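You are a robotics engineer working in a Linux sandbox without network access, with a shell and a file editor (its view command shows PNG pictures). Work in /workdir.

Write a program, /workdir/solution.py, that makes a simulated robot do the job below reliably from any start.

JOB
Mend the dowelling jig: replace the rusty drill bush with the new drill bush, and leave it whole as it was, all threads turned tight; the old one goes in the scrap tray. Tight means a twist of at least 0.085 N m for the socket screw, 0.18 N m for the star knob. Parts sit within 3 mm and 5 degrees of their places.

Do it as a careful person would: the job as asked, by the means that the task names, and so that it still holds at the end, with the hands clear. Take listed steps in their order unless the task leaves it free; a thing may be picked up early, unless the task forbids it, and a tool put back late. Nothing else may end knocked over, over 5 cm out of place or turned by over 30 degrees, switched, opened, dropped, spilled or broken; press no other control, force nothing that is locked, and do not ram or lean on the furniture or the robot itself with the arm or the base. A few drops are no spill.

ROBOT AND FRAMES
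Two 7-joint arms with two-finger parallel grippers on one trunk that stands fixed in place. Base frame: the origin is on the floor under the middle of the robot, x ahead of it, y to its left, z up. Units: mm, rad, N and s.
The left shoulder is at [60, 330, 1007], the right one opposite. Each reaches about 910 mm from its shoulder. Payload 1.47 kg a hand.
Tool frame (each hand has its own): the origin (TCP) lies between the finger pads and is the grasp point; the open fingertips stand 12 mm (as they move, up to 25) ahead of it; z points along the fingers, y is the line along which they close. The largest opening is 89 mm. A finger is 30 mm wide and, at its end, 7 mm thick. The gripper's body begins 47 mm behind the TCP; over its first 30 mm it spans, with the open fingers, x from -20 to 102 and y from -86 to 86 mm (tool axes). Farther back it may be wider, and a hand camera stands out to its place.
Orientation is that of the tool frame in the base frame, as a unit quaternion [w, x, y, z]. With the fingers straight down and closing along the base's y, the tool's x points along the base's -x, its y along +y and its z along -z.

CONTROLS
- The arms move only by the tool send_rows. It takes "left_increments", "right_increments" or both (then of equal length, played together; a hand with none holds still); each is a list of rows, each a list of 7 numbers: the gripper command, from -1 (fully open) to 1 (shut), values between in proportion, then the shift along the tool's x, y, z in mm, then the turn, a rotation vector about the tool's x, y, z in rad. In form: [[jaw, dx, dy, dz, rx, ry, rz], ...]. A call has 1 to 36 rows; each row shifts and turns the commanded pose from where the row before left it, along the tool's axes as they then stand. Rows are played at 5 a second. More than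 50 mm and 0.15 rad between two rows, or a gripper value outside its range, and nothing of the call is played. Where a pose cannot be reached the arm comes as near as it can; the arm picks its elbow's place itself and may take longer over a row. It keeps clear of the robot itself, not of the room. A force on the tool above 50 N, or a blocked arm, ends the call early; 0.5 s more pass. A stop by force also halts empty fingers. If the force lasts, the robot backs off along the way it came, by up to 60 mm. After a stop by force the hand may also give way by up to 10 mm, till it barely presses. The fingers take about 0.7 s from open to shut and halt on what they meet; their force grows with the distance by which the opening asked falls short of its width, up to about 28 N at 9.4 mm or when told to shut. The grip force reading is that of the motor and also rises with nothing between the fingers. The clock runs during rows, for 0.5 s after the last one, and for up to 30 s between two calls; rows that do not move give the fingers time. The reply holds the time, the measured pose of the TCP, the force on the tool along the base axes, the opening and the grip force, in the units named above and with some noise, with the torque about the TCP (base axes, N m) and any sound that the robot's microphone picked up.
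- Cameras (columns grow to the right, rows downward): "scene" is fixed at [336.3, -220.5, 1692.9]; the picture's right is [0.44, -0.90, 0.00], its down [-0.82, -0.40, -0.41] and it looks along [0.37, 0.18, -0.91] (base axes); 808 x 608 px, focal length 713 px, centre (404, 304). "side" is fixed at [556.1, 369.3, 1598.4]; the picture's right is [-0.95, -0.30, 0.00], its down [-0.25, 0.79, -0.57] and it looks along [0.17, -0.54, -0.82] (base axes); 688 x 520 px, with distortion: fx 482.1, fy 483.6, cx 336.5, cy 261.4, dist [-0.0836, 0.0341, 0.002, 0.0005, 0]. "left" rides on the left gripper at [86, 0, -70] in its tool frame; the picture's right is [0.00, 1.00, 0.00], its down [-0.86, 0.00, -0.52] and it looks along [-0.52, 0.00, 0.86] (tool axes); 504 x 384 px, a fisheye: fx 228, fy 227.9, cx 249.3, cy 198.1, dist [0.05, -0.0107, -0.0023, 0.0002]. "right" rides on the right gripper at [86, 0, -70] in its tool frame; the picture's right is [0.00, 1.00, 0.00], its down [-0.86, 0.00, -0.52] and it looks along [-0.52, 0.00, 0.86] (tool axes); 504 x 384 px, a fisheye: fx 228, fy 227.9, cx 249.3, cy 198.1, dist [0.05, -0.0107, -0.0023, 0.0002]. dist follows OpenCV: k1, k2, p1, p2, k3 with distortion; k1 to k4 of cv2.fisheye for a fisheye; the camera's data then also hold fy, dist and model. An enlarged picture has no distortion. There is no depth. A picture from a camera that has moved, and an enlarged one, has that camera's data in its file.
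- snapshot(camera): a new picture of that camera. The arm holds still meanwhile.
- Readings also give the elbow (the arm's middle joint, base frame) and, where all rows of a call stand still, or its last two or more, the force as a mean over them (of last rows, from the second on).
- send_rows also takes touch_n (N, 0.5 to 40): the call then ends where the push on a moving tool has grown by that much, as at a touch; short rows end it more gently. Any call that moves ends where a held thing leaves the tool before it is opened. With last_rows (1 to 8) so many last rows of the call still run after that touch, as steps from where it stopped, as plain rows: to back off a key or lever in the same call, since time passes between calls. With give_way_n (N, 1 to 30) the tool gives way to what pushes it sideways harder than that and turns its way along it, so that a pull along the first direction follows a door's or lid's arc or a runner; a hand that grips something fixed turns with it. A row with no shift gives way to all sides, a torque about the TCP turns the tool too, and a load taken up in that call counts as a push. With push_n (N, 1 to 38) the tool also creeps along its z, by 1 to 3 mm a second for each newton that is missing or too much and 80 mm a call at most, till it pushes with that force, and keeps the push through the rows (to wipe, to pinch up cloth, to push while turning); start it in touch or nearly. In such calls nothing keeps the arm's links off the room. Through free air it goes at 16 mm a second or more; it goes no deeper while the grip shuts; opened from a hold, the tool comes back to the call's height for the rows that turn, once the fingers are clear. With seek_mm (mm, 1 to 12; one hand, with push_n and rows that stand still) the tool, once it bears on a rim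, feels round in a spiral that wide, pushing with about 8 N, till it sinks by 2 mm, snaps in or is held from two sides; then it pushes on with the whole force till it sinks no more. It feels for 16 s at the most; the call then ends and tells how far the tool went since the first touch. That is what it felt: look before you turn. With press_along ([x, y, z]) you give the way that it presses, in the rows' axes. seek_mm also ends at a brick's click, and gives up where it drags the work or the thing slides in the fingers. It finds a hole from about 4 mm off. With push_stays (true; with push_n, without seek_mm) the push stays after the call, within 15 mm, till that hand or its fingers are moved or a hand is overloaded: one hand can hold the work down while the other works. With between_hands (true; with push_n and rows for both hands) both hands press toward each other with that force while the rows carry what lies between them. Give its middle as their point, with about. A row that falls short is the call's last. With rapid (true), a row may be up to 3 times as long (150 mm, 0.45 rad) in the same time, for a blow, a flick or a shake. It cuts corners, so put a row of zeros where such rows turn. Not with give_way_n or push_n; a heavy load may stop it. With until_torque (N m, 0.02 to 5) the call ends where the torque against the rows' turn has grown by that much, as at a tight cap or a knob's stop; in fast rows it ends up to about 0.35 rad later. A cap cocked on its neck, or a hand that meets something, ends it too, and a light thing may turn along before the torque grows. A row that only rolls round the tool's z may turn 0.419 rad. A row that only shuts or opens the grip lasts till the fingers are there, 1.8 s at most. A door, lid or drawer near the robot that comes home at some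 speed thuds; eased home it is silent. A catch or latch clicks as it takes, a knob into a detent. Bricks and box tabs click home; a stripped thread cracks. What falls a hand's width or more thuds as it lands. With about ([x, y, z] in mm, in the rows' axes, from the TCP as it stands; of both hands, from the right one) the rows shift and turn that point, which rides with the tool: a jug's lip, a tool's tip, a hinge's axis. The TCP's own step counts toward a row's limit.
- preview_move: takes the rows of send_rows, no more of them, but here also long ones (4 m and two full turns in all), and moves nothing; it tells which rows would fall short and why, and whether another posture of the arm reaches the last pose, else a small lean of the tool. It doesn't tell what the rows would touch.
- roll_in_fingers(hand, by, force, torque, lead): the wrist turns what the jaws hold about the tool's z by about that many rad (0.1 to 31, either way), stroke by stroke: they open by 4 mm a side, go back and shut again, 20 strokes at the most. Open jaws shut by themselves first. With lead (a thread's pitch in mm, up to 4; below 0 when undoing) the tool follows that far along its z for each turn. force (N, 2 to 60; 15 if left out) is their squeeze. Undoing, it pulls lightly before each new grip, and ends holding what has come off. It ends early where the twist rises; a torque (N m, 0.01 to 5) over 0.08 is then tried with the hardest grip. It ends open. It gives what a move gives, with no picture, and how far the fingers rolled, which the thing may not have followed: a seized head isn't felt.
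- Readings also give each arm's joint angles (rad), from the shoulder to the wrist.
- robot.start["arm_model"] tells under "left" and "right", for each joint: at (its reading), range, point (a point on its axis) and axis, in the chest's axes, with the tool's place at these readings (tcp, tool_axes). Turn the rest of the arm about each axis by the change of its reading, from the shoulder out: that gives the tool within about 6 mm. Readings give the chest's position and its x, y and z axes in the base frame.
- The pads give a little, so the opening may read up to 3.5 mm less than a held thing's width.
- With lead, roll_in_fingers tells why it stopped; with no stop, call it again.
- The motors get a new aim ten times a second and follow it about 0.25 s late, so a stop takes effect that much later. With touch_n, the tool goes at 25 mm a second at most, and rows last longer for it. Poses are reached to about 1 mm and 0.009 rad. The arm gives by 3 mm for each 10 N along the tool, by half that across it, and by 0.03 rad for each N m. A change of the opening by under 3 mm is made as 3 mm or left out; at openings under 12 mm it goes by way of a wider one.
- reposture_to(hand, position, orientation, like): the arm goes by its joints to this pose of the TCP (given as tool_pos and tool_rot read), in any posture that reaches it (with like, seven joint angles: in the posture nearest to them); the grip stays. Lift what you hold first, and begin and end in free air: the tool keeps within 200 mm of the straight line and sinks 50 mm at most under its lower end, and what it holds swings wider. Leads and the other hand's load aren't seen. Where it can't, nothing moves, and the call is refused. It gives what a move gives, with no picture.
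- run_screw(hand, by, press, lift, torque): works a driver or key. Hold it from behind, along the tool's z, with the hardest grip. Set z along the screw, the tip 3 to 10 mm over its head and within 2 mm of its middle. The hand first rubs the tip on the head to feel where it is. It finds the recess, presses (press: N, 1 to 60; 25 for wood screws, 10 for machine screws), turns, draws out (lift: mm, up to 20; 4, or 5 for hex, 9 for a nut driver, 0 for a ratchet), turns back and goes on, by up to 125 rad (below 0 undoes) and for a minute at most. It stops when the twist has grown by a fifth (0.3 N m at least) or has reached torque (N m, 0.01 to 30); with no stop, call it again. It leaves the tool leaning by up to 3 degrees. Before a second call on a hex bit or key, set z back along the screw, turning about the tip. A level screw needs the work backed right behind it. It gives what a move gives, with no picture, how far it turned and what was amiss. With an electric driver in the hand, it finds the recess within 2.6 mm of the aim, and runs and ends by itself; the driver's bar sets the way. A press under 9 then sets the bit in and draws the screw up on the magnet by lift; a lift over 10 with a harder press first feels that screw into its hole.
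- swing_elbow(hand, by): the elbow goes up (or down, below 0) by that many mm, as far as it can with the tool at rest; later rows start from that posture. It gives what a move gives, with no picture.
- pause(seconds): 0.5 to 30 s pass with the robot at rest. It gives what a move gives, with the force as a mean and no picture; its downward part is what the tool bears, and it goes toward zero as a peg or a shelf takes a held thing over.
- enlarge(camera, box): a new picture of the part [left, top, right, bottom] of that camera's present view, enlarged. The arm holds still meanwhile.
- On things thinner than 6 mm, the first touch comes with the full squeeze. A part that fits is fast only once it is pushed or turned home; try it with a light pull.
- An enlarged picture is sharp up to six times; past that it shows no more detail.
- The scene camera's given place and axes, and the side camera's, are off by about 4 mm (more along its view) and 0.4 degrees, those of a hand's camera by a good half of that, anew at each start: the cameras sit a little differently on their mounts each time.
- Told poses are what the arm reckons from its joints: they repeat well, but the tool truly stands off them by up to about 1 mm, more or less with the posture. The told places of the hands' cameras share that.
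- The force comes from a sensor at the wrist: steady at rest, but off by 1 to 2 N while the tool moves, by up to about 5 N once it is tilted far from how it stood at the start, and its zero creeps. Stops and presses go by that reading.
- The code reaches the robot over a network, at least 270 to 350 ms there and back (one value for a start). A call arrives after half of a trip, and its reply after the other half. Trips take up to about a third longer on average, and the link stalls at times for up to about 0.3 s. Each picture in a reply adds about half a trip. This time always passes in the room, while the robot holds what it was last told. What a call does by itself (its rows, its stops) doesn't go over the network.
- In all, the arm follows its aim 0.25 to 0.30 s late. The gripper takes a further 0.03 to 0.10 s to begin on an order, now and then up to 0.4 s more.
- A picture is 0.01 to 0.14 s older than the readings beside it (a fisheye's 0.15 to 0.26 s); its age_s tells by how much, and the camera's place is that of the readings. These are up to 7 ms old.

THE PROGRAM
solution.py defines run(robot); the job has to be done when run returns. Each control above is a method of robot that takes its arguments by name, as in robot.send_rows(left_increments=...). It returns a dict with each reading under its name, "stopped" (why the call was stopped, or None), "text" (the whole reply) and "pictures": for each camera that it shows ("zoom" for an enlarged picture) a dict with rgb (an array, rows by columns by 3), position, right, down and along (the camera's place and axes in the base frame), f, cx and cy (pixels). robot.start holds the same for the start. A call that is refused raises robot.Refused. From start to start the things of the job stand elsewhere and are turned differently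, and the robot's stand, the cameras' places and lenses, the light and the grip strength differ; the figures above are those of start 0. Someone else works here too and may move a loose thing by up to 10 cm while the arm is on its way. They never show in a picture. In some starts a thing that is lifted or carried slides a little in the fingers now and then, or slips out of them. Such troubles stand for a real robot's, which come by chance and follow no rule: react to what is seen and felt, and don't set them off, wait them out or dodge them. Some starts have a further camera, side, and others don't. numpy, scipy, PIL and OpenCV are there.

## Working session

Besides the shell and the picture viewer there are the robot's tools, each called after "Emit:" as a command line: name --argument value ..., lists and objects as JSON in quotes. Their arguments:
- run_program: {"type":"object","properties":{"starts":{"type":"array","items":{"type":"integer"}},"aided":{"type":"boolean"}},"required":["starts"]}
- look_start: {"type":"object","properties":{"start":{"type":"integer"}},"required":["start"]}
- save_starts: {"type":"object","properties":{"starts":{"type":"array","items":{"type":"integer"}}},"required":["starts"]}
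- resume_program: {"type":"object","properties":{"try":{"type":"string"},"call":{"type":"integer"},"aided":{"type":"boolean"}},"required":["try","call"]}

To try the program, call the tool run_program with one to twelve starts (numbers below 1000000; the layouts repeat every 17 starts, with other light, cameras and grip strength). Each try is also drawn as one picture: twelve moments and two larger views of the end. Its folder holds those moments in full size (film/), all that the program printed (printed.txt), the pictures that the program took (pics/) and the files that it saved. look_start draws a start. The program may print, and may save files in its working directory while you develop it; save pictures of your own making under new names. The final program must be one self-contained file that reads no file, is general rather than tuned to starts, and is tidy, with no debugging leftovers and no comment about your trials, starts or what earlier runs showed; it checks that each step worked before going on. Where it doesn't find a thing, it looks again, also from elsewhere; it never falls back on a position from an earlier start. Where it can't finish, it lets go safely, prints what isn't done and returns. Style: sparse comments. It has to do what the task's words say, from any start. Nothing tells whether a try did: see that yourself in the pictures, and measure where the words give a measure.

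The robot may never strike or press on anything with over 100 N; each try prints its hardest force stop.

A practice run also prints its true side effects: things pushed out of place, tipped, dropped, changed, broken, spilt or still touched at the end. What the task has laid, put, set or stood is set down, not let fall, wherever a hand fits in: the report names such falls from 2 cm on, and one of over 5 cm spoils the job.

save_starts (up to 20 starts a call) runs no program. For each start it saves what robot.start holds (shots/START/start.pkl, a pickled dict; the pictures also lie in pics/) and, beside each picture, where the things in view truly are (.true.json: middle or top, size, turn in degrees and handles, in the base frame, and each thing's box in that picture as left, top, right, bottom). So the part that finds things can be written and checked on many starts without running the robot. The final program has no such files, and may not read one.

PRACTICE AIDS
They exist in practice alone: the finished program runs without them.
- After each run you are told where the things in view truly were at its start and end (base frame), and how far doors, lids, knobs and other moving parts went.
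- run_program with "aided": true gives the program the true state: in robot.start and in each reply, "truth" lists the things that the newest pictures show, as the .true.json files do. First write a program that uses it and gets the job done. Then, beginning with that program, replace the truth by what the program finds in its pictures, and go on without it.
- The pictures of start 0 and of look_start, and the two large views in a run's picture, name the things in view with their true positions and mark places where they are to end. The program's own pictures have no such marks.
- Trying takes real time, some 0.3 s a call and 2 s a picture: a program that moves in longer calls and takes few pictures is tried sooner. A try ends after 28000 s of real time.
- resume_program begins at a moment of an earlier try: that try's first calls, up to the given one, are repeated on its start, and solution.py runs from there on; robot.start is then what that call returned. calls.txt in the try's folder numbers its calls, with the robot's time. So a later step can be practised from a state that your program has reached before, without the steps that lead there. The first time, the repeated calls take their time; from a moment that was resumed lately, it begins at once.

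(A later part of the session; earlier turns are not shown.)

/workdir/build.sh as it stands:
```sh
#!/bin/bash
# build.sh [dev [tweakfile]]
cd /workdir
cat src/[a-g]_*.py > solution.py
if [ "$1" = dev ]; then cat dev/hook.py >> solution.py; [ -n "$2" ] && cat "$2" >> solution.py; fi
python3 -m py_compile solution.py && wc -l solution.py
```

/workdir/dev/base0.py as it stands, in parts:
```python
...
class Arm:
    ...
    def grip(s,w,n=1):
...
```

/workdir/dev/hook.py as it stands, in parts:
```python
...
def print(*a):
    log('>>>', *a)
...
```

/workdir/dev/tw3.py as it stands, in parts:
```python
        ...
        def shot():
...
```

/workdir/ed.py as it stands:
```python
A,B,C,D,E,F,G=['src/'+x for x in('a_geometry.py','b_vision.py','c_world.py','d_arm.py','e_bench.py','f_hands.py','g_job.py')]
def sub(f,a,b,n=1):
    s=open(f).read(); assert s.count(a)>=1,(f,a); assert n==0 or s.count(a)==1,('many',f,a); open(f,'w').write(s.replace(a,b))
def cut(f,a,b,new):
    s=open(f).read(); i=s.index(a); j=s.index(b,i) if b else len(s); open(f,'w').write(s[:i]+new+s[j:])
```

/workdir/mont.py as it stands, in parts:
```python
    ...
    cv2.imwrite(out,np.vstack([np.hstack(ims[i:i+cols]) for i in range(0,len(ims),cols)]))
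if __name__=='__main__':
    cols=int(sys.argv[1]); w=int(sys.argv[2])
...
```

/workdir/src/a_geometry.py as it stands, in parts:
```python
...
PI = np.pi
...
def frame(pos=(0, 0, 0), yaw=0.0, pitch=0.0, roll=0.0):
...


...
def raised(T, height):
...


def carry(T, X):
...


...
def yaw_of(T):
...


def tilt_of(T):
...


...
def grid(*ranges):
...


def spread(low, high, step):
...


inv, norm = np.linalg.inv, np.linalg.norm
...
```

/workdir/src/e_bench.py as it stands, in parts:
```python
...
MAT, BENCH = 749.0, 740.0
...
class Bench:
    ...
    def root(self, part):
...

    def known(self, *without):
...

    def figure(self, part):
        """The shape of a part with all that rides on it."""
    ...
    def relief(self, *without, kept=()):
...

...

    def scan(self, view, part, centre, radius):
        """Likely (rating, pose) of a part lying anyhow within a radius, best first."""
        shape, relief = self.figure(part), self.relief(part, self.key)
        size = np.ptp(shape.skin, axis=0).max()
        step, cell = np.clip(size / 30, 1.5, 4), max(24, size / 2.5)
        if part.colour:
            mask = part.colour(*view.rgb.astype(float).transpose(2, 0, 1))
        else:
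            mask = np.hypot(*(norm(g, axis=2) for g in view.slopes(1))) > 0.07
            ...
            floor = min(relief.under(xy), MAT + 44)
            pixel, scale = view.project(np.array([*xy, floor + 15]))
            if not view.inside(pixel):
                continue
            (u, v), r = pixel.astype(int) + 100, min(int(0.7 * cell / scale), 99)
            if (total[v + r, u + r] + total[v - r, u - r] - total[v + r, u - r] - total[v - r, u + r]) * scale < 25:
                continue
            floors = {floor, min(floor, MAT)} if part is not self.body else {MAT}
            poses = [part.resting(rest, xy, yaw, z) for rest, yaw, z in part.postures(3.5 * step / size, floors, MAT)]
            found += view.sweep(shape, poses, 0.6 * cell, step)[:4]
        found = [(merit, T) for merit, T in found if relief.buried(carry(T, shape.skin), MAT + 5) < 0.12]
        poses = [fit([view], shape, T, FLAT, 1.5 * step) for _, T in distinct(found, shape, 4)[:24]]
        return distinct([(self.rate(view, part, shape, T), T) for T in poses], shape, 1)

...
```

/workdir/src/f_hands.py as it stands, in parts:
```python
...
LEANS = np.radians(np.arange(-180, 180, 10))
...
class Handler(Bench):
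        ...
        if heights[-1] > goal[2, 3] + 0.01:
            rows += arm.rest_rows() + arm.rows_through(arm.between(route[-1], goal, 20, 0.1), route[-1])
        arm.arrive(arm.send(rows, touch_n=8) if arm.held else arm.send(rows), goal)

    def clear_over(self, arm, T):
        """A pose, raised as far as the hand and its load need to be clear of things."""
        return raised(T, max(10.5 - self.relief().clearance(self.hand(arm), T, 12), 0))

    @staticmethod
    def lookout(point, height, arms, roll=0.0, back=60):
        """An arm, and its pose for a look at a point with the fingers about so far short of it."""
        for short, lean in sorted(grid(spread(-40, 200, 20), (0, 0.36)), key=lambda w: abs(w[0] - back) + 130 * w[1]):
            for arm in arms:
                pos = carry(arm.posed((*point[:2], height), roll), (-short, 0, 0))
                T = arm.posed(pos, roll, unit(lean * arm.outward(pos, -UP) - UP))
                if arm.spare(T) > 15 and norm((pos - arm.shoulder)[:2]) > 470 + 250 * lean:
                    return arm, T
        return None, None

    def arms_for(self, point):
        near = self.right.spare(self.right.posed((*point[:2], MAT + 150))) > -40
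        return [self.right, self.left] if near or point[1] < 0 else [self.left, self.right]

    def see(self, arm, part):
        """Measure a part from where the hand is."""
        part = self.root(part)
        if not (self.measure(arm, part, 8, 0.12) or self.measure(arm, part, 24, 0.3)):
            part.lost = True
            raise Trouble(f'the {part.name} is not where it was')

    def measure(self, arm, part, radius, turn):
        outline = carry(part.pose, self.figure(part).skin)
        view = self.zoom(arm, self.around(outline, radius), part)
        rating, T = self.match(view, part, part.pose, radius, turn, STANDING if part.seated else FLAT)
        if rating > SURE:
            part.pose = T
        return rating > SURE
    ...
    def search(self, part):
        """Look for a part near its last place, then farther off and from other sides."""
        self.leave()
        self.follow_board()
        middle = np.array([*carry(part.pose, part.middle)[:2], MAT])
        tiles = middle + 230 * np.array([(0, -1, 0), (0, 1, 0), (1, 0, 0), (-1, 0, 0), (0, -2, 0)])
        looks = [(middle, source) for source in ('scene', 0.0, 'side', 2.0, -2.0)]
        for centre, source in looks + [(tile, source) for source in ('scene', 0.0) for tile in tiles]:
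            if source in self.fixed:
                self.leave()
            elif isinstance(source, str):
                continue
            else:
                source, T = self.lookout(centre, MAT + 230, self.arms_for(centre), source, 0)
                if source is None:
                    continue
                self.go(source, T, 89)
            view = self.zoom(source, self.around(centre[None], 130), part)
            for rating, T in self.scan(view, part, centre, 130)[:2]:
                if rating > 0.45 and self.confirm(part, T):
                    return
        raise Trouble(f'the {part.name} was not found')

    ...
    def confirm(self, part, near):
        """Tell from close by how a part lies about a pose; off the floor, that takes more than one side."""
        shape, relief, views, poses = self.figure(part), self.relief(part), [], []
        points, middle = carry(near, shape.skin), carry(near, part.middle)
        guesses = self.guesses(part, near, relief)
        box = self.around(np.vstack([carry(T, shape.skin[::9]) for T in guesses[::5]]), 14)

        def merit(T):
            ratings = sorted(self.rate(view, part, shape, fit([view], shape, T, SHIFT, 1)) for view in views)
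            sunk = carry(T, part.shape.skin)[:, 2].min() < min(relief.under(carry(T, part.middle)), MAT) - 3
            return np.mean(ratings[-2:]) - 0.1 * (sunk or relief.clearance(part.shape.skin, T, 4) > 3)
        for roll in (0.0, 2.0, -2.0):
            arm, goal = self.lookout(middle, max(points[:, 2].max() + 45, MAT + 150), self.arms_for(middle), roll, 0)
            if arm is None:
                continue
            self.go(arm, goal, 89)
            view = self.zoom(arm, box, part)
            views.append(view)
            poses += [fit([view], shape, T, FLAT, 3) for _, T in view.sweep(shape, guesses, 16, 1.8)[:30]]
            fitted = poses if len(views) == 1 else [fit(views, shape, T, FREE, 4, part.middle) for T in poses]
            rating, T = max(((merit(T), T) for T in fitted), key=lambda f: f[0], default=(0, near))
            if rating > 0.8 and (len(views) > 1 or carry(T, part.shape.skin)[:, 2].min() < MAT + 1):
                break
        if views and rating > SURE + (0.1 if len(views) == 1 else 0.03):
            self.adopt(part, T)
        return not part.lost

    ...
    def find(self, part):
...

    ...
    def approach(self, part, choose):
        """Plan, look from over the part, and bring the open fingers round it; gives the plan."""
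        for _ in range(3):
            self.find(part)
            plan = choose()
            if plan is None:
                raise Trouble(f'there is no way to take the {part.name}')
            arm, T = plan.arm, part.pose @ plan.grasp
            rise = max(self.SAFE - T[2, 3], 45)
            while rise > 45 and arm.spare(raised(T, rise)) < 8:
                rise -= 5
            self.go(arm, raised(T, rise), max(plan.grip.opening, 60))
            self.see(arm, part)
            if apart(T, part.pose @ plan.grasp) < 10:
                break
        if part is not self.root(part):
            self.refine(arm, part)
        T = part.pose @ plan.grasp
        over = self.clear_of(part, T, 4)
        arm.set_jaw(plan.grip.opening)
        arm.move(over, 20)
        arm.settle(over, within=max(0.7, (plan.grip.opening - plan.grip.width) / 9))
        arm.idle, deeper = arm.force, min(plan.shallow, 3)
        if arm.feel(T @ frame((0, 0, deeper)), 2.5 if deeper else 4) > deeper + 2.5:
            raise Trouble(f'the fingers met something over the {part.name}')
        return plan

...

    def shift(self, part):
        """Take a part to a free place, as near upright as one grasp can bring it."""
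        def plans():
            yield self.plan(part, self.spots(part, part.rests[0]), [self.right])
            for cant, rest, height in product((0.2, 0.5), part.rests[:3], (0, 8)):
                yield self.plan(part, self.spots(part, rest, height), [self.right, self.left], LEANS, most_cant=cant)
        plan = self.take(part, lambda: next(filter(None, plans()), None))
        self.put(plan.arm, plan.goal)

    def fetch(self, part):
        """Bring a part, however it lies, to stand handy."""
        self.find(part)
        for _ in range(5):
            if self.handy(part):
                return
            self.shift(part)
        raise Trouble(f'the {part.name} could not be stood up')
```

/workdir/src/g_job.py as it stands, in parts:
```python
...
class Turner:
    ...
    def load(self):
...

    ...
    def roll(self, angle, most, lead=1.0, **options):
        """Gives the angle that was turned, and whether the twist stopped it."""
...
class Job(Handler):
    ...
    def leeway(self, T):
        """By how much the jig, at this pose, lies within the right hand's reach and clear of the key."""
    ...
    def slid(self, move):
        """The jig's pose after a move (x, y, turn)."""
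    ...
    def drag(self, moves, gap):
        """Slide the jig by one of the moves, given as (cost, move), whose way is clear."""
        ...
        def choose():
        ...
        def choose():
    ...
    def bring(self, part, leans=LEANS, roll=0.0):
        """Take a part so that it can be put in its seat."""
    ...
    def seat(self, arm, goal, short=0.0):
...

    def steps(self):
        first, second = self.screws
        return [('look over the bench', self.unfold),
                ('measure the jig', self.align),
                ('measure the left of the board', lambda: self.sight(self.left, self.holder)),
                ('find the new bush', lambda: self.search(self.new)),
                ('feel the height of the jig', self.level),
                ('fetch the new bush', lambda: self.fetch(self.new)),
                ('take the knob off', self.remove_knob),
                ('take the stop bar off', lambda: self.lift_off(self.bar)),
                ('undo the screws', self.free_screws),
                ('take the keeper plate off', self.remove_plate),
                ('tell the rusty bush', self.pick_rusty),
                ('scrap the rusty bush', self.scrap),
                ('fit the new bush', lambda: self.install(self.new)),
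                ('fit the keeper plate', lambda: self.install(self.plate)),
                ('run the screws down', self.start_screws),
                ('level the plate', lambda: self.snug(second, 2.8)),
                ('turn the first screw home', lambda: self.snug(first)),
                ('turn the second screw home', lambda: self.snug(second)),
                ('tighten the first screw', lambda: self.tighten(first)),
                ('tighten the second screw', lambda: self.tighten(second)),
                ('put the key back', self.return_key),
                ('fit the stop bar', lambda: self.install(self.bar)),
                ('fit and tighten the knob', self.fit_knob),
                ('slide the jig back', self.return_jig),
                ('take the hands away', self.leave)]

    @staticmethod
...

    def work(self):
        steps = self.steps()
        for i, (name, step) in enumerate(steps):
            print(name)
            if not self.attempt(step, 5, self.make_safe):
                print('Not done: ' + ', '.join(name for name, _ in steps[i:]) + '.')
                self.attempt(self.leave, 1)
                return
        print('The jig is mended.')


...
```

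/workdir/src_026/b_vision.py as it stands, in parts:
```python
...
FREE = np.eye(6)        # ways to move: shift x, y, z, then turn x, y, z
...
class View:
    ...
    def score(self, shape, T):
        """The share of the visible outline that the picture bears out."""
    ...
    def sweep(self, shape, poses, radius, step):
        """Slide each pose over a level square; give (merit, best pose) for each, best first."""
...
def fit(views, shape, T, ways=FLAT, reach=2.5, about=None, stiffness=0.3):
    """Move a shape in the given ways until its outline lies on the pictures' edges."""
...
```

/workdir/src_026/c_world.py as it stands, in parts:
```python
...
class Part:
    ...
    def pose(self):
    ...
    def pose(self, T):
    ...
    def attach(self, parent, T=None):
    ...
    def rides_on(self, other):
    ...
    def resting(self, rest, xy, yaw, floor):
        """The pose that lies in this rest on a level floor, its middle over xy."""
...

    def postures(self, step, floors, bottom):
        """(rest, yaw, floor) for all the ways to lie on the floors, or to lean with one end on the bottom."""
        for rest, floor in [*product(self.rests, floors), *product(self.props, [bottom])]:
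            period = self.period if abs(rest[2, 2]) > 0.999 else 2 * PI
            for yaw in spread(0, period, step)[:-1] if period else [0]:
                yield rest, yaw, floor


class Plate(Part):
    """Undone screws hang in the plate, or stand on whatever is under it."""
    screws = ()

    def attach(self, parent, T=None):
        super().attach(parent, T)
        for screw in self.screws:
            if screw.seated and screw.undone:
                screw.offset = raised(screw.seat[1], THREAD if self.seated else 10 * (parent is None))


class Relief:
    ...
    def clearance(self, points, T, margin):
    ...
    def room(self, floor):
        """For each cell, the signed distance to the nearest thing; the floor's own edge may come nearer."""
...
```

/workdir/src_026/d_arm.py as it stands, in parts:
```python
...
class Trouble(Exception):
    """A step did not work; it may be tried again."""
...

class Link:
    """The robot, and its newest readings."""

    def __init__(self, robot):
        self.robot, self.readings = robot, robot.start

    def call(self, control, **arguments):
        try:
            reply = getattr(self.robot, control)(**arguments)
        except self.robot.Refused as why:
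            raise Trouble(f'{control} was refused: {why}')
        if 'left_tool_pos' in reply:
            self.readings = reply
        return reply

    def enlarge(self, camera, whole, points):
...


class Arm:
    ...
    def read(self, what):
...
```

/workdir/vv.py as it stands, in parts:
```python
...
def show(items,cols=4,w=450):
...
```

```bash
cd /workdir; cat > /tmp/e4.py <<'EOF'
exec(open('ed.py').read())
cut(C,"    def postures(self","\n\nclass Plate", '''    def postures(self, step, floors, bottom=None):
        """(rest, yaw, floor) for all the ways to lie on the floors, or to lean with one end on a bottom."""
        propped = product(self.props, [bottom], [1.5 * step]) if bottom else ()
        for rest, floor, step in [*product(self.rests, floors, [step]), *propped]:
            period = self.period if abs(rest[2, 2]) > 0.999 else 2 * PI
            for yaw in spread(0, period, step)[:-1] if period else [0]:
                yield rest, yaw, floor
''')
sub(E,"def scan(self, view, part, centre, radius):","def scan(self, view, part, centre, radius, propped=False):")
sub(E,"""            poses = [part.resting(rest, xy, yaw, z) for rest, yaw, z in part.postures(3.5 * step / size, floors, MAT)]
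""","""            postures = part.postures(3.5 * step / size, floors, propped and MAT)
            poses = [part.resting(rest, xy, yaw, z) for rest, yaw, z in postures]
""")
sub(F,"""            for rating, T in self.scan(view, part, centre, 130)[:2]:
""","""            for rating, T in self.scan(view, part, centre, 130, centre is middle and source != 'scene')[:2]:
""")
sub(F,"""            fitted = poses if len(views) == 1 else [fit(views, shape, T, FREE, 4, part.middle) for T in poses]
""","""            fitted = poses if len(views) == 1 else [freely(T, reach) for T in poses for reach in (4, 8)]
""")
sub(F,"view.sweep(shape, guesses, 16, 1.8)[:30]]","view.sweep(shape, guesses, 16, 1.8)[:24]]")
sub(F,"""        def merit(T):
""","""        def freely(T, reach):
            return fit(views, shape, fit(views, shape, T, FREE, reach, part.middle), FREE, 3, part.middle)

        def merit(T):
""")
EOF
python3 /tmp/e4.py
cat > st.py <<'EOF'
exec(open('vv.py').read())
def state(run,name=None):
    S=pickle.load(open(f'/workdir/runs/{run}/states.pkl','rb')); s=pickle.loads(S[name or list(S)[-1]])
    for p in s['start']['pictures'].values(): p['rgb'] = np.zeros(p['rgb'], np.uint8)
    class Proxy:
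        start = s['start']
        class Refused(Exception): pass
    J = Job(Proxy()); J.link.readings = s['readings']
    at = lambda i: None if i is None else getattr(J, i) if isinstance(i, str) else J.parts[i]
    for p, (p.name, parent, p.offset, p.lost, p.undone, seat) in zip(J.parts, s['parts']): p.parent, p.seat = at(parent), seat and [at(seat[0]), seat[1]]
    for a, (a.sag, a.mend, a.jaw, held, grip, a.held_width) in zip((J.right, J.left), s['arms']): a.held = None
    J.fixed, J.old, J.home = s['fixed'], at(s['old']), s['home']
    return J
def truth(p,name):
    return [(t.get('centre'),t.get('yaw'),t.get('tilt')) for t in p['truth'] if name in t['name']]
EOF
grep -n "confirm\|scan\[\|adopt" runs/026_start11/log.txt | grep -v "^[0-9]*:#" | tail -8 | cut -c1-220;  grep -n "confirm\|scan\[\|adopt" runs/026_start7/log.txt | grep -v "^[0-9]*:#" | grep plate | head -24 | cut -c1-220; grep -n "confirm\|scan\[\|adopt" runs/026_start4/log.txt | grep -v "^[0-9]*:#" | grep key | head -24 | cut -c1-220
```

```text
828:     confirm hex key near c[679.2 -56.3 759. ] yaw -73.3 tilt 90.0
835:     confirm[76] hex key False views 3 seated False c[605.8  83.6 865.2] yaw 147.0 tilt 0.2 | err [-66.2 130.6  83.2] true yaw 115.0 tilt 90 31.9s
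836:     confirm hex key near c[644.3 -33.1 794.5] yaw 27.5 tilt 135.8 | err [-27.7  13.9  12.5] true yaw 115.0 tilt 90
843:     confirm[79] hex key False views 3 seated False c[605.8  83.6 865.2] yaw 147.0 tilt 0.2 | err [-66.2 130.6  83.2] true yaw 115.0 tilt 90 36.0s
847:     scan[80] hex key 0.63 c[673.7 -53.4 767.1] yaw -72.5 tilt 74.0 | err [  1.7  -6.4 -14.9] true yaw 115.0 tilt 90 2.9s
848:     confirm hex key near c[673.7 -53.4 767.1] yaw -72.5 tilt 74.0 | err [  1.7  -6.4 -14.9] true yaw 115.0 tilt 90
856:     adopt hex key 0.53 c[671.7 -44.  777.7] yaw -70.4 tilt 85.0 | err [-0.3  3.  -4.3] true yaw 115.0 tilt 90
857:     confirm[83] hex key True views 3 seated False c[671.7 -44.  777.7] yaw -70.4 tilt 85.0 | err [-0.3  3.  -4.3] true yaw 115.0 tilt 90 29.6s
508:     confirm keeper plate near c[671.6 -87.2 831.9] yaw -79.6 tilt 0.1 | err [-46.4  61.8  73.9] true yaw -135.0 tilt 0
515:     confirm[46] keeper plate False views 3 seated False c[671.6 -87.2 831.9] yaw -79.6 tilt 0.1 | err [-5.4  5.8 43.9] true yaw -83.0 tilt 25 21.1s
519:     scan[48] keeper plate 0.47 c[673.8 -92.9 788.5] yaw -91.4 tilt 0.0 | err [-3.2  0.1  0.5] true yaw -83.0 tilt 25 5.6s
520:     scan[48] keeper plate 0.34 c[642.8 -13.7 792.5] yaw -75.5 tilt 0.0 | err [-34.2  79.3   4.5] true yaw -83.0 tilt 25 5.6s
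521:     scan[48] keeper plate 0.25 c[ 527.3 -218.5  749.5] yaw 90.3 tilt 0.0 | err [-149.7 -125.5  -38.5] true yaw -83.0 tilt 25 5.6s
522:     confirm keeper plate near c[673.8 -92.9 788.5] yaw -91.4 tilt 0.0 | err [-3.2  0.1  0.5] true yaw -83.0 tilt 25
529:     confirm[51] keeper plate False views 3 seated False c[671.6 -87.2 831.9] yaw -79.6 tilt 0.1 | err [-5.4  5.8 43.9] true yaw -83.0 tilt 25 20.4s
532:     scan[52] keeper plate 0.38 c[ 527.8 -201.8  749.5] yaw -89.7 tilt 0.0 | err [-149.2 -108.8  -38.5] true yaw -83.0 tilt 25 6.3s
533:     scan[52] keeper plate 0.35 c[524.7 -87.1 749.5] yaw -86.3 tilt 0.0 | err [-152.3    5.9  -38.5] true yaw -83.0 tilt 25 6.3s
534:     scan[52] keeper plate 0.35 c[ 527.6 -142.3  749.5] yaw -90.0 tilt 0.0 | err [-149.4  -49.3  -38.5] true yaw -83.0 tilt 25 6.3s
537:     scan[53] keeper plate 0.27 c[ 687.1 -189.6  758.5] yaw 83.1 tilt 0.0 | err [ 10.1 -96.6 -29.5] true yaw -83.0 tilt 25 7.4s
538:     scan[53] keeper plate 0.24 c[ 681.1 -167.3  758.5] yaw -97.0 tilt 0.0 | err [  4.1 -74.3 -29.5] true yaw -83.0 tilt 25 7.4s
539:     scan[53] keeper plate 0.20 c[ 646.7 -144.7  758.5] yaw 27.6 tilt 0.0 | err [-30.3 -51.7 -29.5] true yaw -83.0 tilt 25 7.4s
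542:     scan[54] keeper plate 0.56 c[676.6 -93.2 788.5] yaw -82.5 tilt 0.0 | err [-0.4 -0.2  0.5] true yaw -83.0 tilt 25 6.6s
543:     scan[54] keeper plate 0.38 c[658.  -43.6 792.5] yaw -72.6 tilt 0.0 | err [-19.   49.4   4.5] true yaw -83.0 tilt 25 6.6s
544:     scan[54] keeper plate 0.30 c[651.6 -12.1 792.5] yaw -69.4 tilt 0.0 | err [-25.4  80.9   4.5] true yaw -83.0 tilt 25 6.6s
545:     confirm keeper plate near c[676.6 -93.2 788.5] yaw -82.5 tilt 0.0 | err [-0.4 -0.2  0.5] true yaw -83.0 tilt 25
552:     confirm[57] keeper plate False views 3 seated False c[671.6 -87.2 831.9] yaw -79.6 tilt 0.1 | err [-5.4  5.8 43.9] true yaw -83.0 tilt 25 20.8s
555:     scan[58] keeper plate 0.58 c[646.5 -15.4 792.5] yaw -75.1 tilt 0.0 | err [-30.5  77.6   4.5] true yaw -83.0 tilt 25 8.3s
556:     scan[58] keeper plate 0.44 c[523.6  18.1 749.5] yaw -89.6 tilt 0.0 | err [-153.4  111.1  -38.5] true yaw -83.0 tilt 25 8.3s
557:     scan[58] keeper plate 0.43 c[639.1  13.5 788.5] yaw -75.3 tilt 0.0 | err [-37.9 106.5   0.5] true yaw -83.0 tilt 25 8.3s
558:     confirm keeper plate near c[646.5 -15.4 792.5] yaw -75.1 tilt 0.0 | err [-30.5  77.6   4.5] true yaw -83.0 tilt 25
565:     confirm[61] keeper plate False views 3 seated False c[671.6 -87.2 831.9] yaw -79.6 tilt 0.1 | err [-5.4  5.8 43.9] true yaw -83.0 tilt 25 19.2s
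568:     scan[62] keeper plate 0.33 c[ 815.4 -321.6  758.5] yaw -3.1 tilt 0.0 | err [ 138.4 -228.6  -29.5] true yaw -83.0 tilt 25 7.5s
760:     confirm hex key near c[ 634.1 -400.1  858.3] yaw 90.0 tilt 0.3 | err [ -0.9 -27.1   2.3] true yaw -90.0 tilt 1
767:     confirm[69] hex key False views 3 seated False c[ 634.1 -400.1  858.3] yaw 90.0 tilt 0.3 | err [-69.9 249.9 108.3] true yaw -169.0 tilt 90 35.5s
773:     scan[72] hex key 0.21 c[ 472.6 -371.4  783. ] yaw 89.7 tilt 118.6 | err [-231.4  278.6   33. ] true yaw -169.0 tilt 90 3.6s
774:     scan[72] hex key 0.20 c[ 526.3 -331.   778.2] yaw 90.1 tilt 61.4 | err [-177.7  319.    28.2] true yaw -169.0 tilt 90 3.6s
775:     scan[72] hex key 0.19 c[ 512.9 -418.3  778.2] yaw 152.9 tilt 61.4 | err [-191.1  231.7   28.2] true yaw -169.0 tilt 90 3.6s
780:     scan[74] hex key 0.22 c[ 462.8 -374.8  767.1] yaw 90.7 tilt 74.0 | err [-241.2  275.2   17.1] true yaw -169.0 tilt 90 2.3s
781:     scan[74] hex key 0.20 c[ 472.5 -385.4  778.2] yaw 90.8 tilt 61.4 | err [-231.5  264.6   28.2] true yaw -169.0 tilt 90 2.3s
786:     scan[76] hex key 0.32 c[ 711.  -595.4  794.5] yaw 39.1 tilt 135.8 | err [ 7.  54.6 44.5] true yaw -169.0 tilt 90 8.0s
787:     scan[76] hex key 0.30 c[ 686.4 -576.6  778.2] yaw -114.1 tilt 61.4 | err [-17.6  73.4  28.2] true yaw -169.0 tilt 90 8.0s
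788:     scan[76] hex key 0.29 c[ 691.8 -557.3  783. ] yaw -0.3 tilt 118.6 | err [-12.2  92.7  33. ] true yaw -169.0 tilt 90 8.0s
795:     scan[81] hex key 0.87 c[ 704.9 -655.1  767.1] yaw -168.5 tilt 74.0 | err [ 0.9 -5.1 17.1] true yaw -169.0 tilt 90 11.0s
796:     scan[81] hex key 0.78 c[ 703.9 -650.8  750. ] yaw -168.6 tilt 90.0 | err [-0.1 -0.8 -0. ] true yaw -169.0 tilt 90 11.0s
797:     scan[81] hex key 0.33 c[ 695.1 -613.6  747.2] yaw -71.8 tilt 86.0 | err [-8.9 36.4 -2.8] true yaw -169.0 tilt 90 11.0s
798:     confirm hex key near c[ 704.9 -655.1  767.1] yaw -168.5 tilt 74.0 | err [ 0.9 -5.1 17.1] true yaw -169.0 tilt 90
801:     adopt hex key 0.88 c[ 702.4 -650.3  747.2] yaw -169.5 tilt 86.0 | err [-1.6 -0.3 -2.8] true yaw -169.0 tilt 90
802:     confirm[82] hex key True views 1 seated False c[ 702.4 -650.3  747.2] yaw -169.5 tilt 86.0 | err [-1.6 -0.3 -2.8] true yaw -169.0 tilt 90 5.9s
834:     confirm hex key near c[ 684.7 -303.1  760. ] yaw -94.7 tilt 86.0 | err [ 9.7 -1.1  1. ] true yaw -94.0 tilt 90
841:     adopt hex key 0.89 c[ 685.4 -303.1  759.1] yaw -94.6 tilt 89.2 | err [-0.6 -0.1  0.1] true yaw -95.0 tilt 90
842:     confirm[87] hex key True views 3 seated False c[ 685.4 -303.1  759. ] yaw -94.6 tilt 90.0 | err [-0.6 -0.1 -0. ] true yaw -95.0 tilt 90 37.5s
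915:     confirm hex key near c[ 768.6 -298.9  756.2] yaw -94.6 tilt 86.0 | err [84.6  4.1 -2.8] true yaw -94.0 tilt 90
922:     confirm[96] hex key False views 3 seated False c[ 768.6 -298.9  756.2] yaw -94.6 tilt 86.0 | err [84.6  4.1 -2.8] true yaw -94.0 tilt 90 33.7s
926:     scan[98] hex key 0.91 c[ 678.8 -302.2  767.1] yaw -94.4 tilt 74.0 | err [-5.2  0.8  8.1] true yaw -94.0 tilt 90 12.7s
927:     scan[98] hex key 0.50 c[ 657.5 -300.6  767.1] yaw -94.3 tilt 74.0 | err [-26.5   2.4   8.1] true yaw -94.0 tilt 90 12.7s
928:     scan[98] hex key 0.38 c[ 694.8 -303.4  778.2] yaw -94.3 tilt 61.4 | err [10.8 -0.4 19.2] true yaw -94.0 tilt 90 12.7s
```

```bash
cd /workdir; cat > t18.py <<'EOF'
exec(open('st.py').read())
I=[]
def test(run,name,pname,ix,c,yaw,roll,step=None):
    J=state(run,step); part=getattr(J,pname); part.attach(None); part.lost=True
    if pname=='plate':
        for s in J.screws: s.undone=True
        part.attach(None)
    near=frame(yaw=np.radians(yaw),roll=np.radians(roll)); mid=(part.shape.skin.min(0)+part.shape.skin.max(0))/2
    near=frame(np.array(c)-carry(near,mid))@near; part.pose=near
    V=[shot(run,i) for i in ix]; it=iter(V); used=[]
    J.go=lambda *a: None
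    J.zoom=lambda *a: (used.append(next(it)) or used[-1][0])
    t=time.time(); r=J.confirm(part,near)
    print(run,ix,r,len(used),carry(part.pose,mid).round(1),'yaw %.0f tilt %.0f'%(np.degrees(yaw_of(part.pose)),np.degrees(tilt_of(part.pose))),truth(used[-1][1],name),'%.0fs'%(time.time()-t),flush=True)
    sh=J.figure(part)
    for v,_ in V: I.append((v,sh,part.pose,'%.2f'%v.score(sh,part.pose)))
    return J,part
J,part=test('026_start11','hex key','key',(81,82,83),(673.7,-53.4,767.1),-72.5,74)
pickle.dump(part.pose,open('/tmp/k11.pkl','wb'))
J,part=test('026_start7','keeper','plate',(44,45,46),(671.6,-87.2,831.9),-79.6,0)
pickle.dump(part.pose,open('/tmp/p7.pkl','wb'))
J,part=test('026_start7','keeper','plate',(49,50,51),(673.8,-92.9,788.5),-91.4,0)
J,part=test('026_start4','hex key','key',(85,86,87),(684.7,-303.1,760),-94.7,86)
show(I,3,330)
EOF
timeout 570 python3 t18.py
```

```text
026_start11 (81, 82, 83) True 1 [672.  -45.9 780.6] yaw -65 tilt 90 [([672.0, -47.0, 782.0], 115.0, 90)] 20s
026_start7 (44, 45, 46) True 3 [676.  -92.5 788.2] yaw -82 tilt 25 [([677.0, -93.0, 788.0], -83.0, 25)] 82s
026_start7 (49, 50, 51) True 2 [676.  -92.5 788.1] yaw -82 tilt 25 [([677.0, -93.0, 788.0], -83.0, 25)] 34s
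026_start4 (85, 86, 87) True 1 [ 685.9 -303.5  759.5] yaw -94 tilt 90 [([686.0, -303.0, 759.0], -95.0, 90)] 18s
```

View /workdir/m.png

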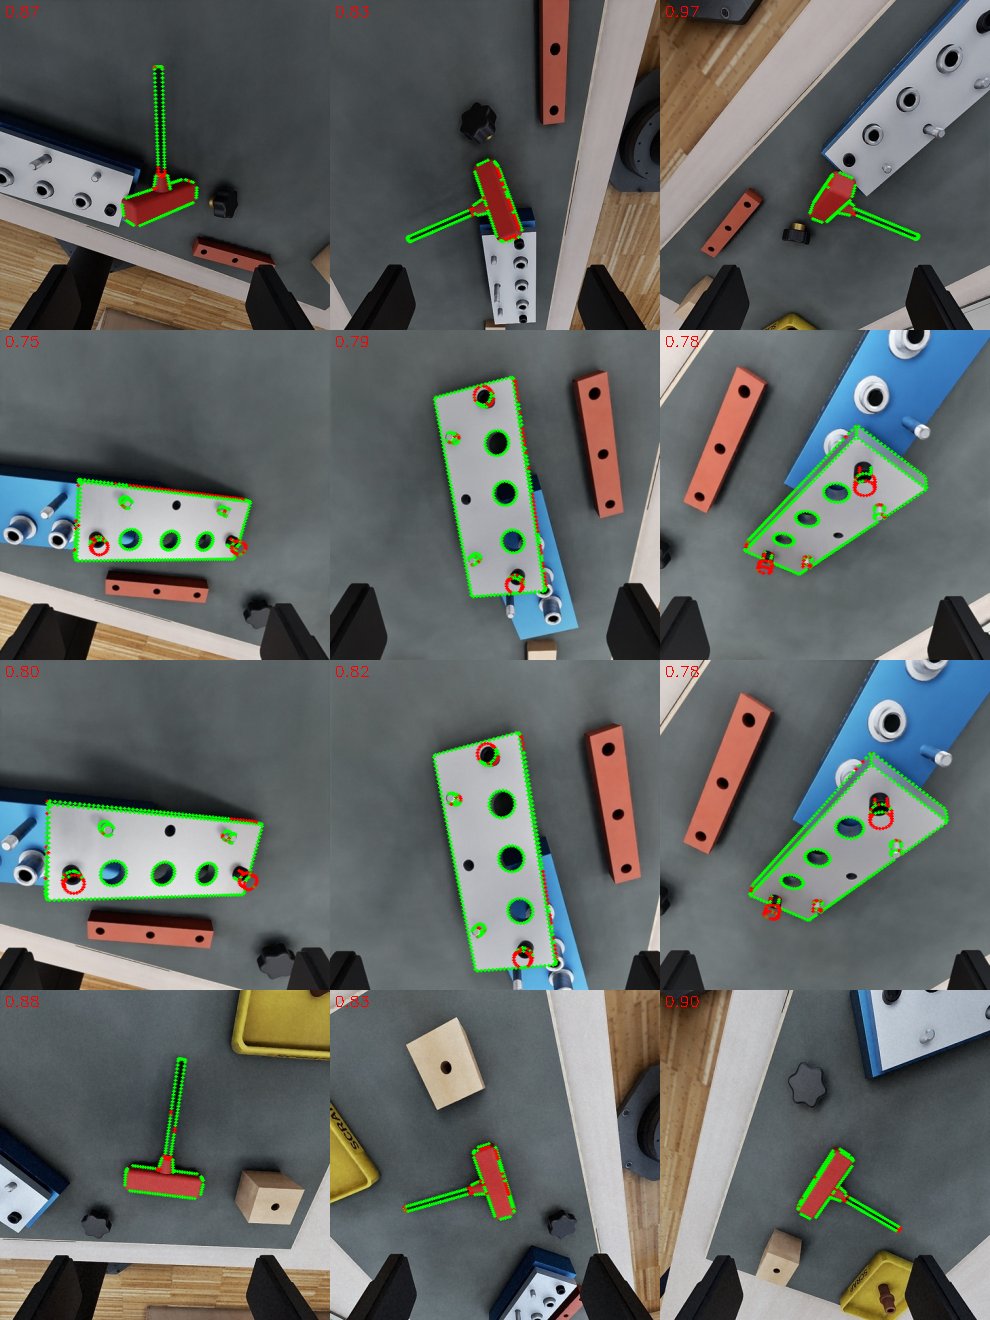

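```bash
cd /workdir; cat > t19.py <<'EOF'
exec(open('st.py').read())
def desc(p,part):
    if p is None: return 'NONE'
    T=part.pose@p.grasp; G=p.goal@p.grasp
    return f'{p.arm.name} w{p.grip.width} pt{p.grip.point} slope {np.degrees(np.arccos(-T[2,2])):.0f} cant {np.degrees(np.arcsin(T[2,1])):.0f} roll {p.arm.roll(T):.1f} -> {G[:3,3].round(0)} slope {np.degrees(np.arccos(min(1,-G[2,2]))):.0f} roll {p.arm.roll(G):.1f} goal yaw {np.degrees(yaw_of(p.goal)):.0f} tilt {np.degrees(tilt_of(p.goal)):.0f}'
def sim(J,part,seat=True):
    class Done(Exception): pass
    def take(part,choose):
        t=time.time(); p=choose(); print('   take',desc(p,part),'%.0fs'%(time.time()-t))
        if p is None: raise Done
        return p
    def put(arm,goal): part.pose=goal
    J.take,J.put=take,put
    try:
        if part is J.key: J.bring(part,LEANS[LEANS<0.01])
        else: J.bring(part)
    except Done: pass
if __name__=='__main__':
    J=state('026_start11'); J.key.attach(None,pickle.load(open('/tmp/k11.pkl','rb'))); J.key.lost=False; print('key11'); sim(J,J.key)
    J=state('026_start7'); J.plate.attach(None,pickle.load(open('/tmp/p7.pkl','rb'))); J.plate.lost=False; print('plate7'); sim(J,J.plate)
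    J=state('026_start4'); rng=np.random.default_rng(0); room=J.relief(J.key)
    n=0
    while n<14:
        xy=J.board.pose[:2,3]+rng.uniform([-130,-280],[130,200]); T=J.key.resting(J.key.rests[0],xy,rng.uniform(-PI,PI),MAT)
        if room.clearance(J.key.shape.skin,raised(T,1),1)<0: continue
        n+=1; J.key.attach(None,T); print('key at',xy.round(),'tip dir %.0f'%np.degrees(np.arctan2(-T[1,2],-T[0,2]))); sim(J,J.key)
EOF
timeout 570 python3 t19.py
```

```text
key11
   take right w21 pt[-24.    0.  101.5] slope 42 cant 0 roll -1.8 -> [691. -25. 778.] slope 0 roll -1.0 goal yaw -95 tilt 90 0s
   take right w21 pt[-24.    0.  101.5] slope 0 cant 0 roll -1.0 -> [691. -35. 778.] slope 0 roll -1.1 goal yaw -95 tilt 90 0s
   take right w21 pt[-24.    0.  101.5] slope 0 cant 0 roll -1.1 -> [691. -35. 778.] slope 0 roll -1.1 goal yaw -95 tilt 90 0s
   take NONE 0s
plate7
   take right w52 pt[0. 0. 5.] slope 25 cant -9 roll -1.5 -> [649. -14. 807.] slope 0 roll -1.3 goal yaw -75 tilt 0 0s
key at [822. -38.] tip dir -89
   take right w21 pt[-24.    0.  101.5] slope 40 cant -0 roll 0.5 -> [ 627. -285.  779.] slope 40 roll -1.3 goal yaw -119 tilt 90 1s
   take right w76 pt[  0.   0. 102.] slope 40 cant -0 roll 0.9 -> [ 640. -387.  857.] slope 50 roll -1.3 goal yaw -15 tilt 0 0s
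key at [624. -15.] tip dir 105
   take right w76 pt[  0.   0. 102.] slope 40 cant -0 roll -1.6 -> [ 640. -387.  857.] slope 50 roll -1.3 goal yaw -15 tilt 0 0s
key at [ 656. -226.] tip dir -80
   take right w21 pt[-24.    0.  101.5] slope 0 cant 0 roll -0.0 -> [ 647. -274.  778.] slope 0 roll -0.6 goal yaw -140 tilt 90 0s
   take right w76 pt[  0.   0. 102.] slope 40 cant -0 roll 1.3 -> [ 640. -387.  857.] slope 50 roll -1.3 goal yaw -15 tilt 0 0s
key at [ 738. -245.] tip dir -91
   take right w21 pt[-24.    0.  101.5] slope 0 cant 0 roll 0.1 -> [ 733. -206.  778.] slope 0 roll -1.6 goal yaw -76 tilt 90 0s
   take right w76 pt[  0.   0. 102.] slope 40 cant -0 roll -0.2 -> [ 640. -387.  857.] slope 50 roll -1.3 goal yaw -15 tilt 0 0s
key at [ 833. -100.] tip dir 144
   take right w21 pt[-24.    0.  101.5] slope 30 cant 0 roll -0.9 -> [636.  17. 780.] slope 30 roll 1.4 goal yaw -36 tilt 90 1s
   take right w21 pt[-24.    0.  101.5] slope 0 cant 0 roll 1.2 -> [585.  24. 778.] slope 0 roll 2.0 goal yaw -81 tilt 90 1s
   take right w76 pt[  0.   0. 102.] slope 40 cant -0 roll 0.7 -> [ 640. -387.  857.] slope 50 roll -1.3 goal yaw -15 tilt 0 0s
key at [ 757. -243.] tip dir -41
   take right w76 pt[  0.   0. 102.] slope 40 cant -0 roll 1.2 -> [ 640. -387.  857.] slope 50 roll -1.3 goal yaw -15 tilt 0 0s
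key at [ 766. -177.] tip dir 22
   take right w76 pt[  0.   0. 102.] slope 10 cant -0 roll -0.2 -> [587.   0. 770.] slope 10 roll 0.5 goal yaw -83 tilt 90 1s
   take right w76 pt[  0.   0. 102.] slope 40 cant -0 roll 0.7 -> [ 640. -387.  857.] slope 50 roll -1.3 goal yaw -15 tilt 0 0s
key at [ 733. -267.] tip dir 51
   take right w76 pt[  0.   0. 102.] slope 40 cant -0 roll -1.1 -> [ 640. -387.  857.] slope 50 roll -1.3 goal yaw -15 tilt 0 0s
key at [ 666. -357.] tip dir 72
   take right w21 pt[ 24.    0.  101.5] slope 0 cant 0 roll 0.3 -> [ 664. -313.  778.] slope 0 roll 1.4 goal yaw -78 tilt 90 0s
   take right w21 pt[-24.    0.  101.5] slope 0 cant 0 roll 1.5 -> [ 654. -276.  778.] slope 0 roll 1.5 goal yaw -78 tilt 90 1s
   take right w21 pt[-24.    0.  101.5] slope 0 cant 0 roll 1.5 -> [ 640. -275.  778.] slope 0 roll 1.7 goal yaw -93 tilt 90 0s
   take right w76 pt[  0.   0. 102.] slope 40 cant -0 roll 0.2 -> [ 640. -387.  857.] slope 50 roll -1.3 goal yaw -15 tilt 0 0s
key at [ 684. -334.] tip dir -57
   take right w76 pt[  0.   0. 102.] slope 50 cant -0 roll 1.4 -> [ 642. -389.  860.] slope 40 roll -1.1 goal yaw -30 tilt 0 0s
key at [ 729. -286.] tip dir 152
   take right w21 pt[-24.    0.  101.5] slope 0 cant 0 roll -1.0 -> [ 648. -255.  778.] slope 0 roll 1.7 goal yaw -88 tilt 90 0s
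   take right w76 pt[  0.   0. 102.] slope 40 cant -0 roll 0.1 -> [ 640. -387.  857.] slope 50 roll -1.3 goal yaw -15 tilt 0 0s
key at [693.  29.] tip dir 90
   take right w76 pt[  0.   0. 102.] slope 40 cant -0 roll -1.3 -> [ 640. -387.  857.] slope 50 roll -1.3 goal yaw -15 tilt 0 0s
key at [ 825. -208.] tip dir -177
   take right w76 pt[  0.   0. 102.] slope 20 cant -0 roll 0.1 -> [ 718. -222.  772.] slope 20 roll 2.0 goal yaw -12 tilt 90 1s
   take right w76 pt[  0.   0. 102.] slope 40 cant -0 roll -1.5 -> [ 640. -387.  857.] slope 50 roll -1.3 goal yaw -15 tilt 0 0s
key at [820.  35.] tip dir -85
   take right w21 pt[ 24.    0.  101.5] slope 30 cant -0 roll 0.5 -> [591. -27. 780.] slope 30 roll -1.4 goal yaw -85 tilt 90 1s
   take right w76 pt[  0.   0. 102.] slope 40 cant -0 roll 0.7 -> [ 640. -387.  857.] slope 50 roll -1.3 goal yaw -15 tilt 0 1s
```

```bash
cd /workdir; cat > /tmp/e5.py <<'EOF'
exec(open('ed.py').read())
cut(F,"    def shift(self, part):","    def fetch", '''    def shift(self, part, suits=lambda: True):
        """Take a part to a free place, as near upright as one grasp can bring it; best to one that suits."""
        def suited(spot):
            here, part.pose = part.pose, spot[1]
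            good, part.pose = suits(), here
            return good

        def plans():
            for rest, height in product(part.rests[:3], (0, 8)):
                spots = self.spots(part, rest, height)
                yield list(islice(filter(suited, spots[:200:2]), 20)), spots
''')
EOF
cat > /tmp/e5.py <<'EOF'
exec(open('ed.py').read())
cut(F,"    def shift(self, part):","    def fetch", '''    def shift(self, part, suits=None):
        """Take a part to a free place, as near upright as one grasp can bring it; best to one that suits."""
        def suited(spot):
            here, part.pose = part.pose, spot[1]
            good, part.pose = suits(), here
            return good

        def plans():
            spots, arms = self.spots(part, part.rests[0]), [self.right, self.left]
            if suits:
                yield self.plan(part, list(islice(filter(suited, spots[::2]), 30)), arms, LEANS, most_cant=0.5)
            yield self.plan(part, spots, [self.right])
            for cant, rest, height in product((0.2, 0.5), part.rests[:3], (0, 8)):
                yield self.plan(part, self.spots(part, rest, height), arms, LEANS, most_cant=cant)
        plan = self.take(part, lambda: next(filter(None, plans()), None))
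        self.put(plan.arm, plan.goal)

''')
sub(G,"            self.shift(part)\n        return self.take(part, choose).goal","            self.shift(part, choose)\n        return self.take(part, choose).goal")
EOF
python3 /tmp/e5.py; timeout 570 python3 t19.py 2>&1 | cut -c1-150
```

```text
key11
   take right w21 pt[-24.    0.  101.5] slope 32 cant -0 roll -1.7 -> [ 683. -228.  778.] slope 10 roll -0.3 goal yaw -155 tilt 90 9s
   take right w76 pt[  0.   0. 102.] slope 50 cant -0 roll 1.6 -> [ 642. -309.  860.] slope 40 roll 1.0 goal yaw -150 tilt 0 0s
plate7
   take right w52 pt[0. 0. 5.] slope 25 cant -9 roll -1.5 -> [649. -14. 807.] slope 0 roll -1.3 goal yaw -75 tilt 0 0s
key at [822. -38.] tip dir -89
   take right w21 pt[-24.    0.  101.5] slope 40 cant -0 roll 0.5 -> [ 627. -285.  779.] slope 40 roll -1.3 goal yaw -119 tilt 90 13s
   take right w76 pt[  0.   0. 102.] slope 40 cant -0 roll 0.9 -> [ 640. -387.  857.] slope 50 roll -1.3 goal yaw -15 tilt 0 0s
key at [624. -15.] tip dir 105
   take right w76 pt[  0.   0. 102.] slope 40 cant -0 roll -1.6 -> [ 640. -387.  857.] slope 50 roll -1.3 goal yaw -15 tilt 0 0s
key at [ 656. -226.] tip dir -80
   take right w21 pt[-24.    0.  101.5] slope 0 cant -0 roll -0.0 -> [ 647. -274.  778.] slope 0 roll -0.6 goal yaw -140 tilt 90 18s
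   take right w76 pt[  0.   0. 102.] slope 40 cant -0 roll 1.3 -> [ 640. -387.  857.] slope 50 roll -1.3 goal yaw -15 tilt 0 0s
key at [ 738. -245.] tip dir -91
   take right w21 pt[-24.    0.  101.5] slope 0 cant -0 roll 0.1 -> [ 733. -206.  778.] slope 0 roll -1.6 goal yaw -76 tilt 90 13s
   take right w76 pt[  0.   0. 102.] slope 40 cant -0 roll -0.2 -> [ 640. -387.  857.] slope 50 roll -1.3 goal yaw -15 tilt 0 0s
key at [ 833. -100.] tip dir 144
   take right w21 pt[-24.    0.  101.5] slope 30 cant 0 roll -0.9 -> [574.  18. 780.] slope 30 roll 2.1 goal yaw -81 tilt 90 13s
   take right w76 pt[  0.   0. 102.] slope 40 cant -0 roll 0.6 -> [ 640. -387.  857.] slope 50 roll -1.3 goal yaw -15 tilt 0 0s
key at [ 757. -243.] tip dir -41
   take right w76 pt[  0.   0. 102.] slope 40 cant -0 roll 1.2 -> [ 640. -387.  857.] slope 50 roll -1.3 goal yaw -15 tilt 0 0s
key at [ 766. -177.] tip dir 22
   take right w76 pt[  0.   0. 102.] slope 10 cant -0 roll -0.2 -> [577.   0. 770.] slope 10 roll 0.5 goal yaw -83 tilt 90 9s
   take right w76 pt[  0.   0. 102.] slope 40 cant -0 roll 0.7 -> [ 640. -387.  857.] slope 50 roll -1.3 goal yaw -15 tilt 0 0s
key at [ 733. -267.] tip dir 51
   take right w76 pt[  0.   0. 102.] slope 40 cant -0 roll -1.1 -> [ 640. -387.  857.] slope 50 roll -1.3 goal yaw -15 tilt 0 0s
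key at [ 666. -357.] tip dir 72
   take right w21 pt[ 24.    0.  101.5] slope 0 cant 0 roll 0.3 -> [ 648. -313.  778.] slope 0 roll 1.6 goal yaw -93 tilt 90 13s
   take right w76 pt[  0.   0. 102.] slope 40 cant -0 roll 0.2 -> [ 640. -387.  857.] slope 50 roll -1.3 goal yaw -15 tilt 0 0s
key at [ 684. -334.] tip dir -57
   take right w76 pt[  0.   0. 102.] slope 50 cant -0 roll 1.4 -> [ 642. -389.  860.] slope 40 roll -1.1 goal yaw -30 tilt 0 0s
key at [ 729. -286.] tip dir 152
   take right w21 pt[-24.    0.  101.5] slope 0 cant 0 roll -1.0 -> [ 644. -256.  778.] slope 0 roll 1.9 goal yaw -103 tilt 90 15s
   take right w76 pt[  0.   0. 102.] slope 40 cant -0 roll 0.5 -> [ 640. -387.  857.] slope 50 roll -1.3 goal yaw -15 tilt 0 0s
key at [693.  29.] tip dir 90
   take right w76 pt[  0.   0. 102.] slope 40 cant -0 roll -1.3 -> [ 640. -387.  857.] slope 50 roll -1.3 goal yaw -15 tilt 0 0s
key at [ 825. -208.] tip dir -177
   take right w76 pt[  0.   0. 102.] slope 20 cant -0 roll 0.1 -> [ 728. -222.  772.] slope 20 roll 2.0 goal yaw -12 tilt 90 21s
   take right w76 pt[  0.   0. 102.] slope 40 cant -0 roll -1.5 -> [ 640. -387.  857.] slope 50 roll -1.3 goal yaw -15 tilt 0 0s
key at [820.  35.] tip dir -85
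   take right w21 pt[ 24.    0.  101.5] slope 30 cant -0 roll 0.5 -> [591. -27. 780.] slope 30 roll -1.4 goal yaw -85 tilt 90 12s
   take right w76 pt[  0.   0. 102.] slope 40 cant -0 roll 0.7 -> [ 640. -387.  857.] slope 50 roll -1.3 goal yaw -15 tilt 0 1s
```

```bash
cd /workdir; cat > /tmp/e6.py <<'EOF'
exec(open('ed.py').read())
sub(D,'''class Link:''','''class Cramped(Trouble):
    """No grasp fits a part where it lies."""

    def __init__(self, part):
        super().__init__(f'there is no way to take the {part.name}')
        self.part = part


class Link:''')
sub(F,"""                raise Trouble(f'there is no way to take the {part.name}')
""","""                raise Cramped(part)
""")
cut(G,"    @staticmethod\n    def attempt(","    def work(self)", '''    @staticmethod
    def attempt(step, tries, mend=lambda why: None):
        for _ in range(tries):
            try:
                step()
                return True
            except Trouble as why:
                print(f'  {why}')
                mend(why)
        return False

    def make_safe(self, why):
        if not self.attempt(self.recover, 3):
            self.attempt(self.unload, 2)

    def mend(self, why):
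        self.make_safe(why)
        if isinstance(why, Cramped):
            self.attempt(lambda: self.make_room(why.part), 1, self.make_safe)

''')
sub(G,"self.attempt(step, 5, self.make_safe)","self.attempt(step, 8, self.mend)")
sub(G,"""    def steps(self):""","""    def make_room(self, part):
        \"\"\"Look anew at a part that no grasp fits; if it does lie so, move its nearest neighbour away.\"\"\"
        def gap(other, T):
            return norm(points[:, None] - carry(T, other.shape.skin[::5])[:, :2], axis=2).min()

        def moves():
            for move in sorted(grid(spread(-90, 90, 15), spread(-90, 90, 15), [0]), key=norm):
                if gap(self.body, self.slid(move)) > gap(self.body, self.body.pose) + 35:
                    yield (norm(move) - min(self.leeway(self.slid(move)), 0)) / 5, move
        before, self.root(part).lost = part.pose, True
        self.find(part)
        points = carry(part.pose, part.shape.skin[::5])[:, :2]
        loose = [p for p in self.known() if p.grips and p.parent is None and not part.rides_on(p)]
        nearest = min(loose, key=lambda p: gap(p, p.pose), default=None)
        if nearest and gap(nearest, nearest.pose) < 70 and norm(carry(part.pose - before, part.middle)) < 5:
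            self.drag(moves, 6) if nearest is self.body else self.shift(nearest)
            self.root(part).lost = True

    def steps(self):""")
EOF
python3 /tmp/e6.py; cat dev/tw2.py; ./build.sh
```

```text
def TWEAK(J):
    a = J.attempt
    J.attempt = lambda step, tries, *m: a(step, min(tries, 3), *m)
2245 solution.py
```

```bash
cd /workdir; cat > /tmp/e7.py <<'EOF'
exec(open('ed.py').read())
sub(G,"""                ('slide the jig back', self.return_jig),
""","""                ('slide the jig back', self.return_jig),
                ('see that the rusty bush is in the tray', self.scrap),
""")
EOF
python3 /tmp/e7.py
printf '%s\n' "SALT, MOST, MOVE = 2, 1, 0.10; CHANCE = {'*':0.3,'hex key':0.7,'keeper plate':0.4}; ROWS = {'hex key':60,'keeper plate':40}" > /tmp/s1.py; cat dev/slip.py >> /tmp/s1.py
cat >> /tmp/s1.py <<'EOF'
    a = J.attempt
    J.attempt = lambda step, tries, *m: a(step, min(tries, 5), *m)
EOF
./build.sh dev /tmp/s1.py; python3 -m pyflakes solution.py 2>/dev/null | head
```

```text
2428 solution.py
```

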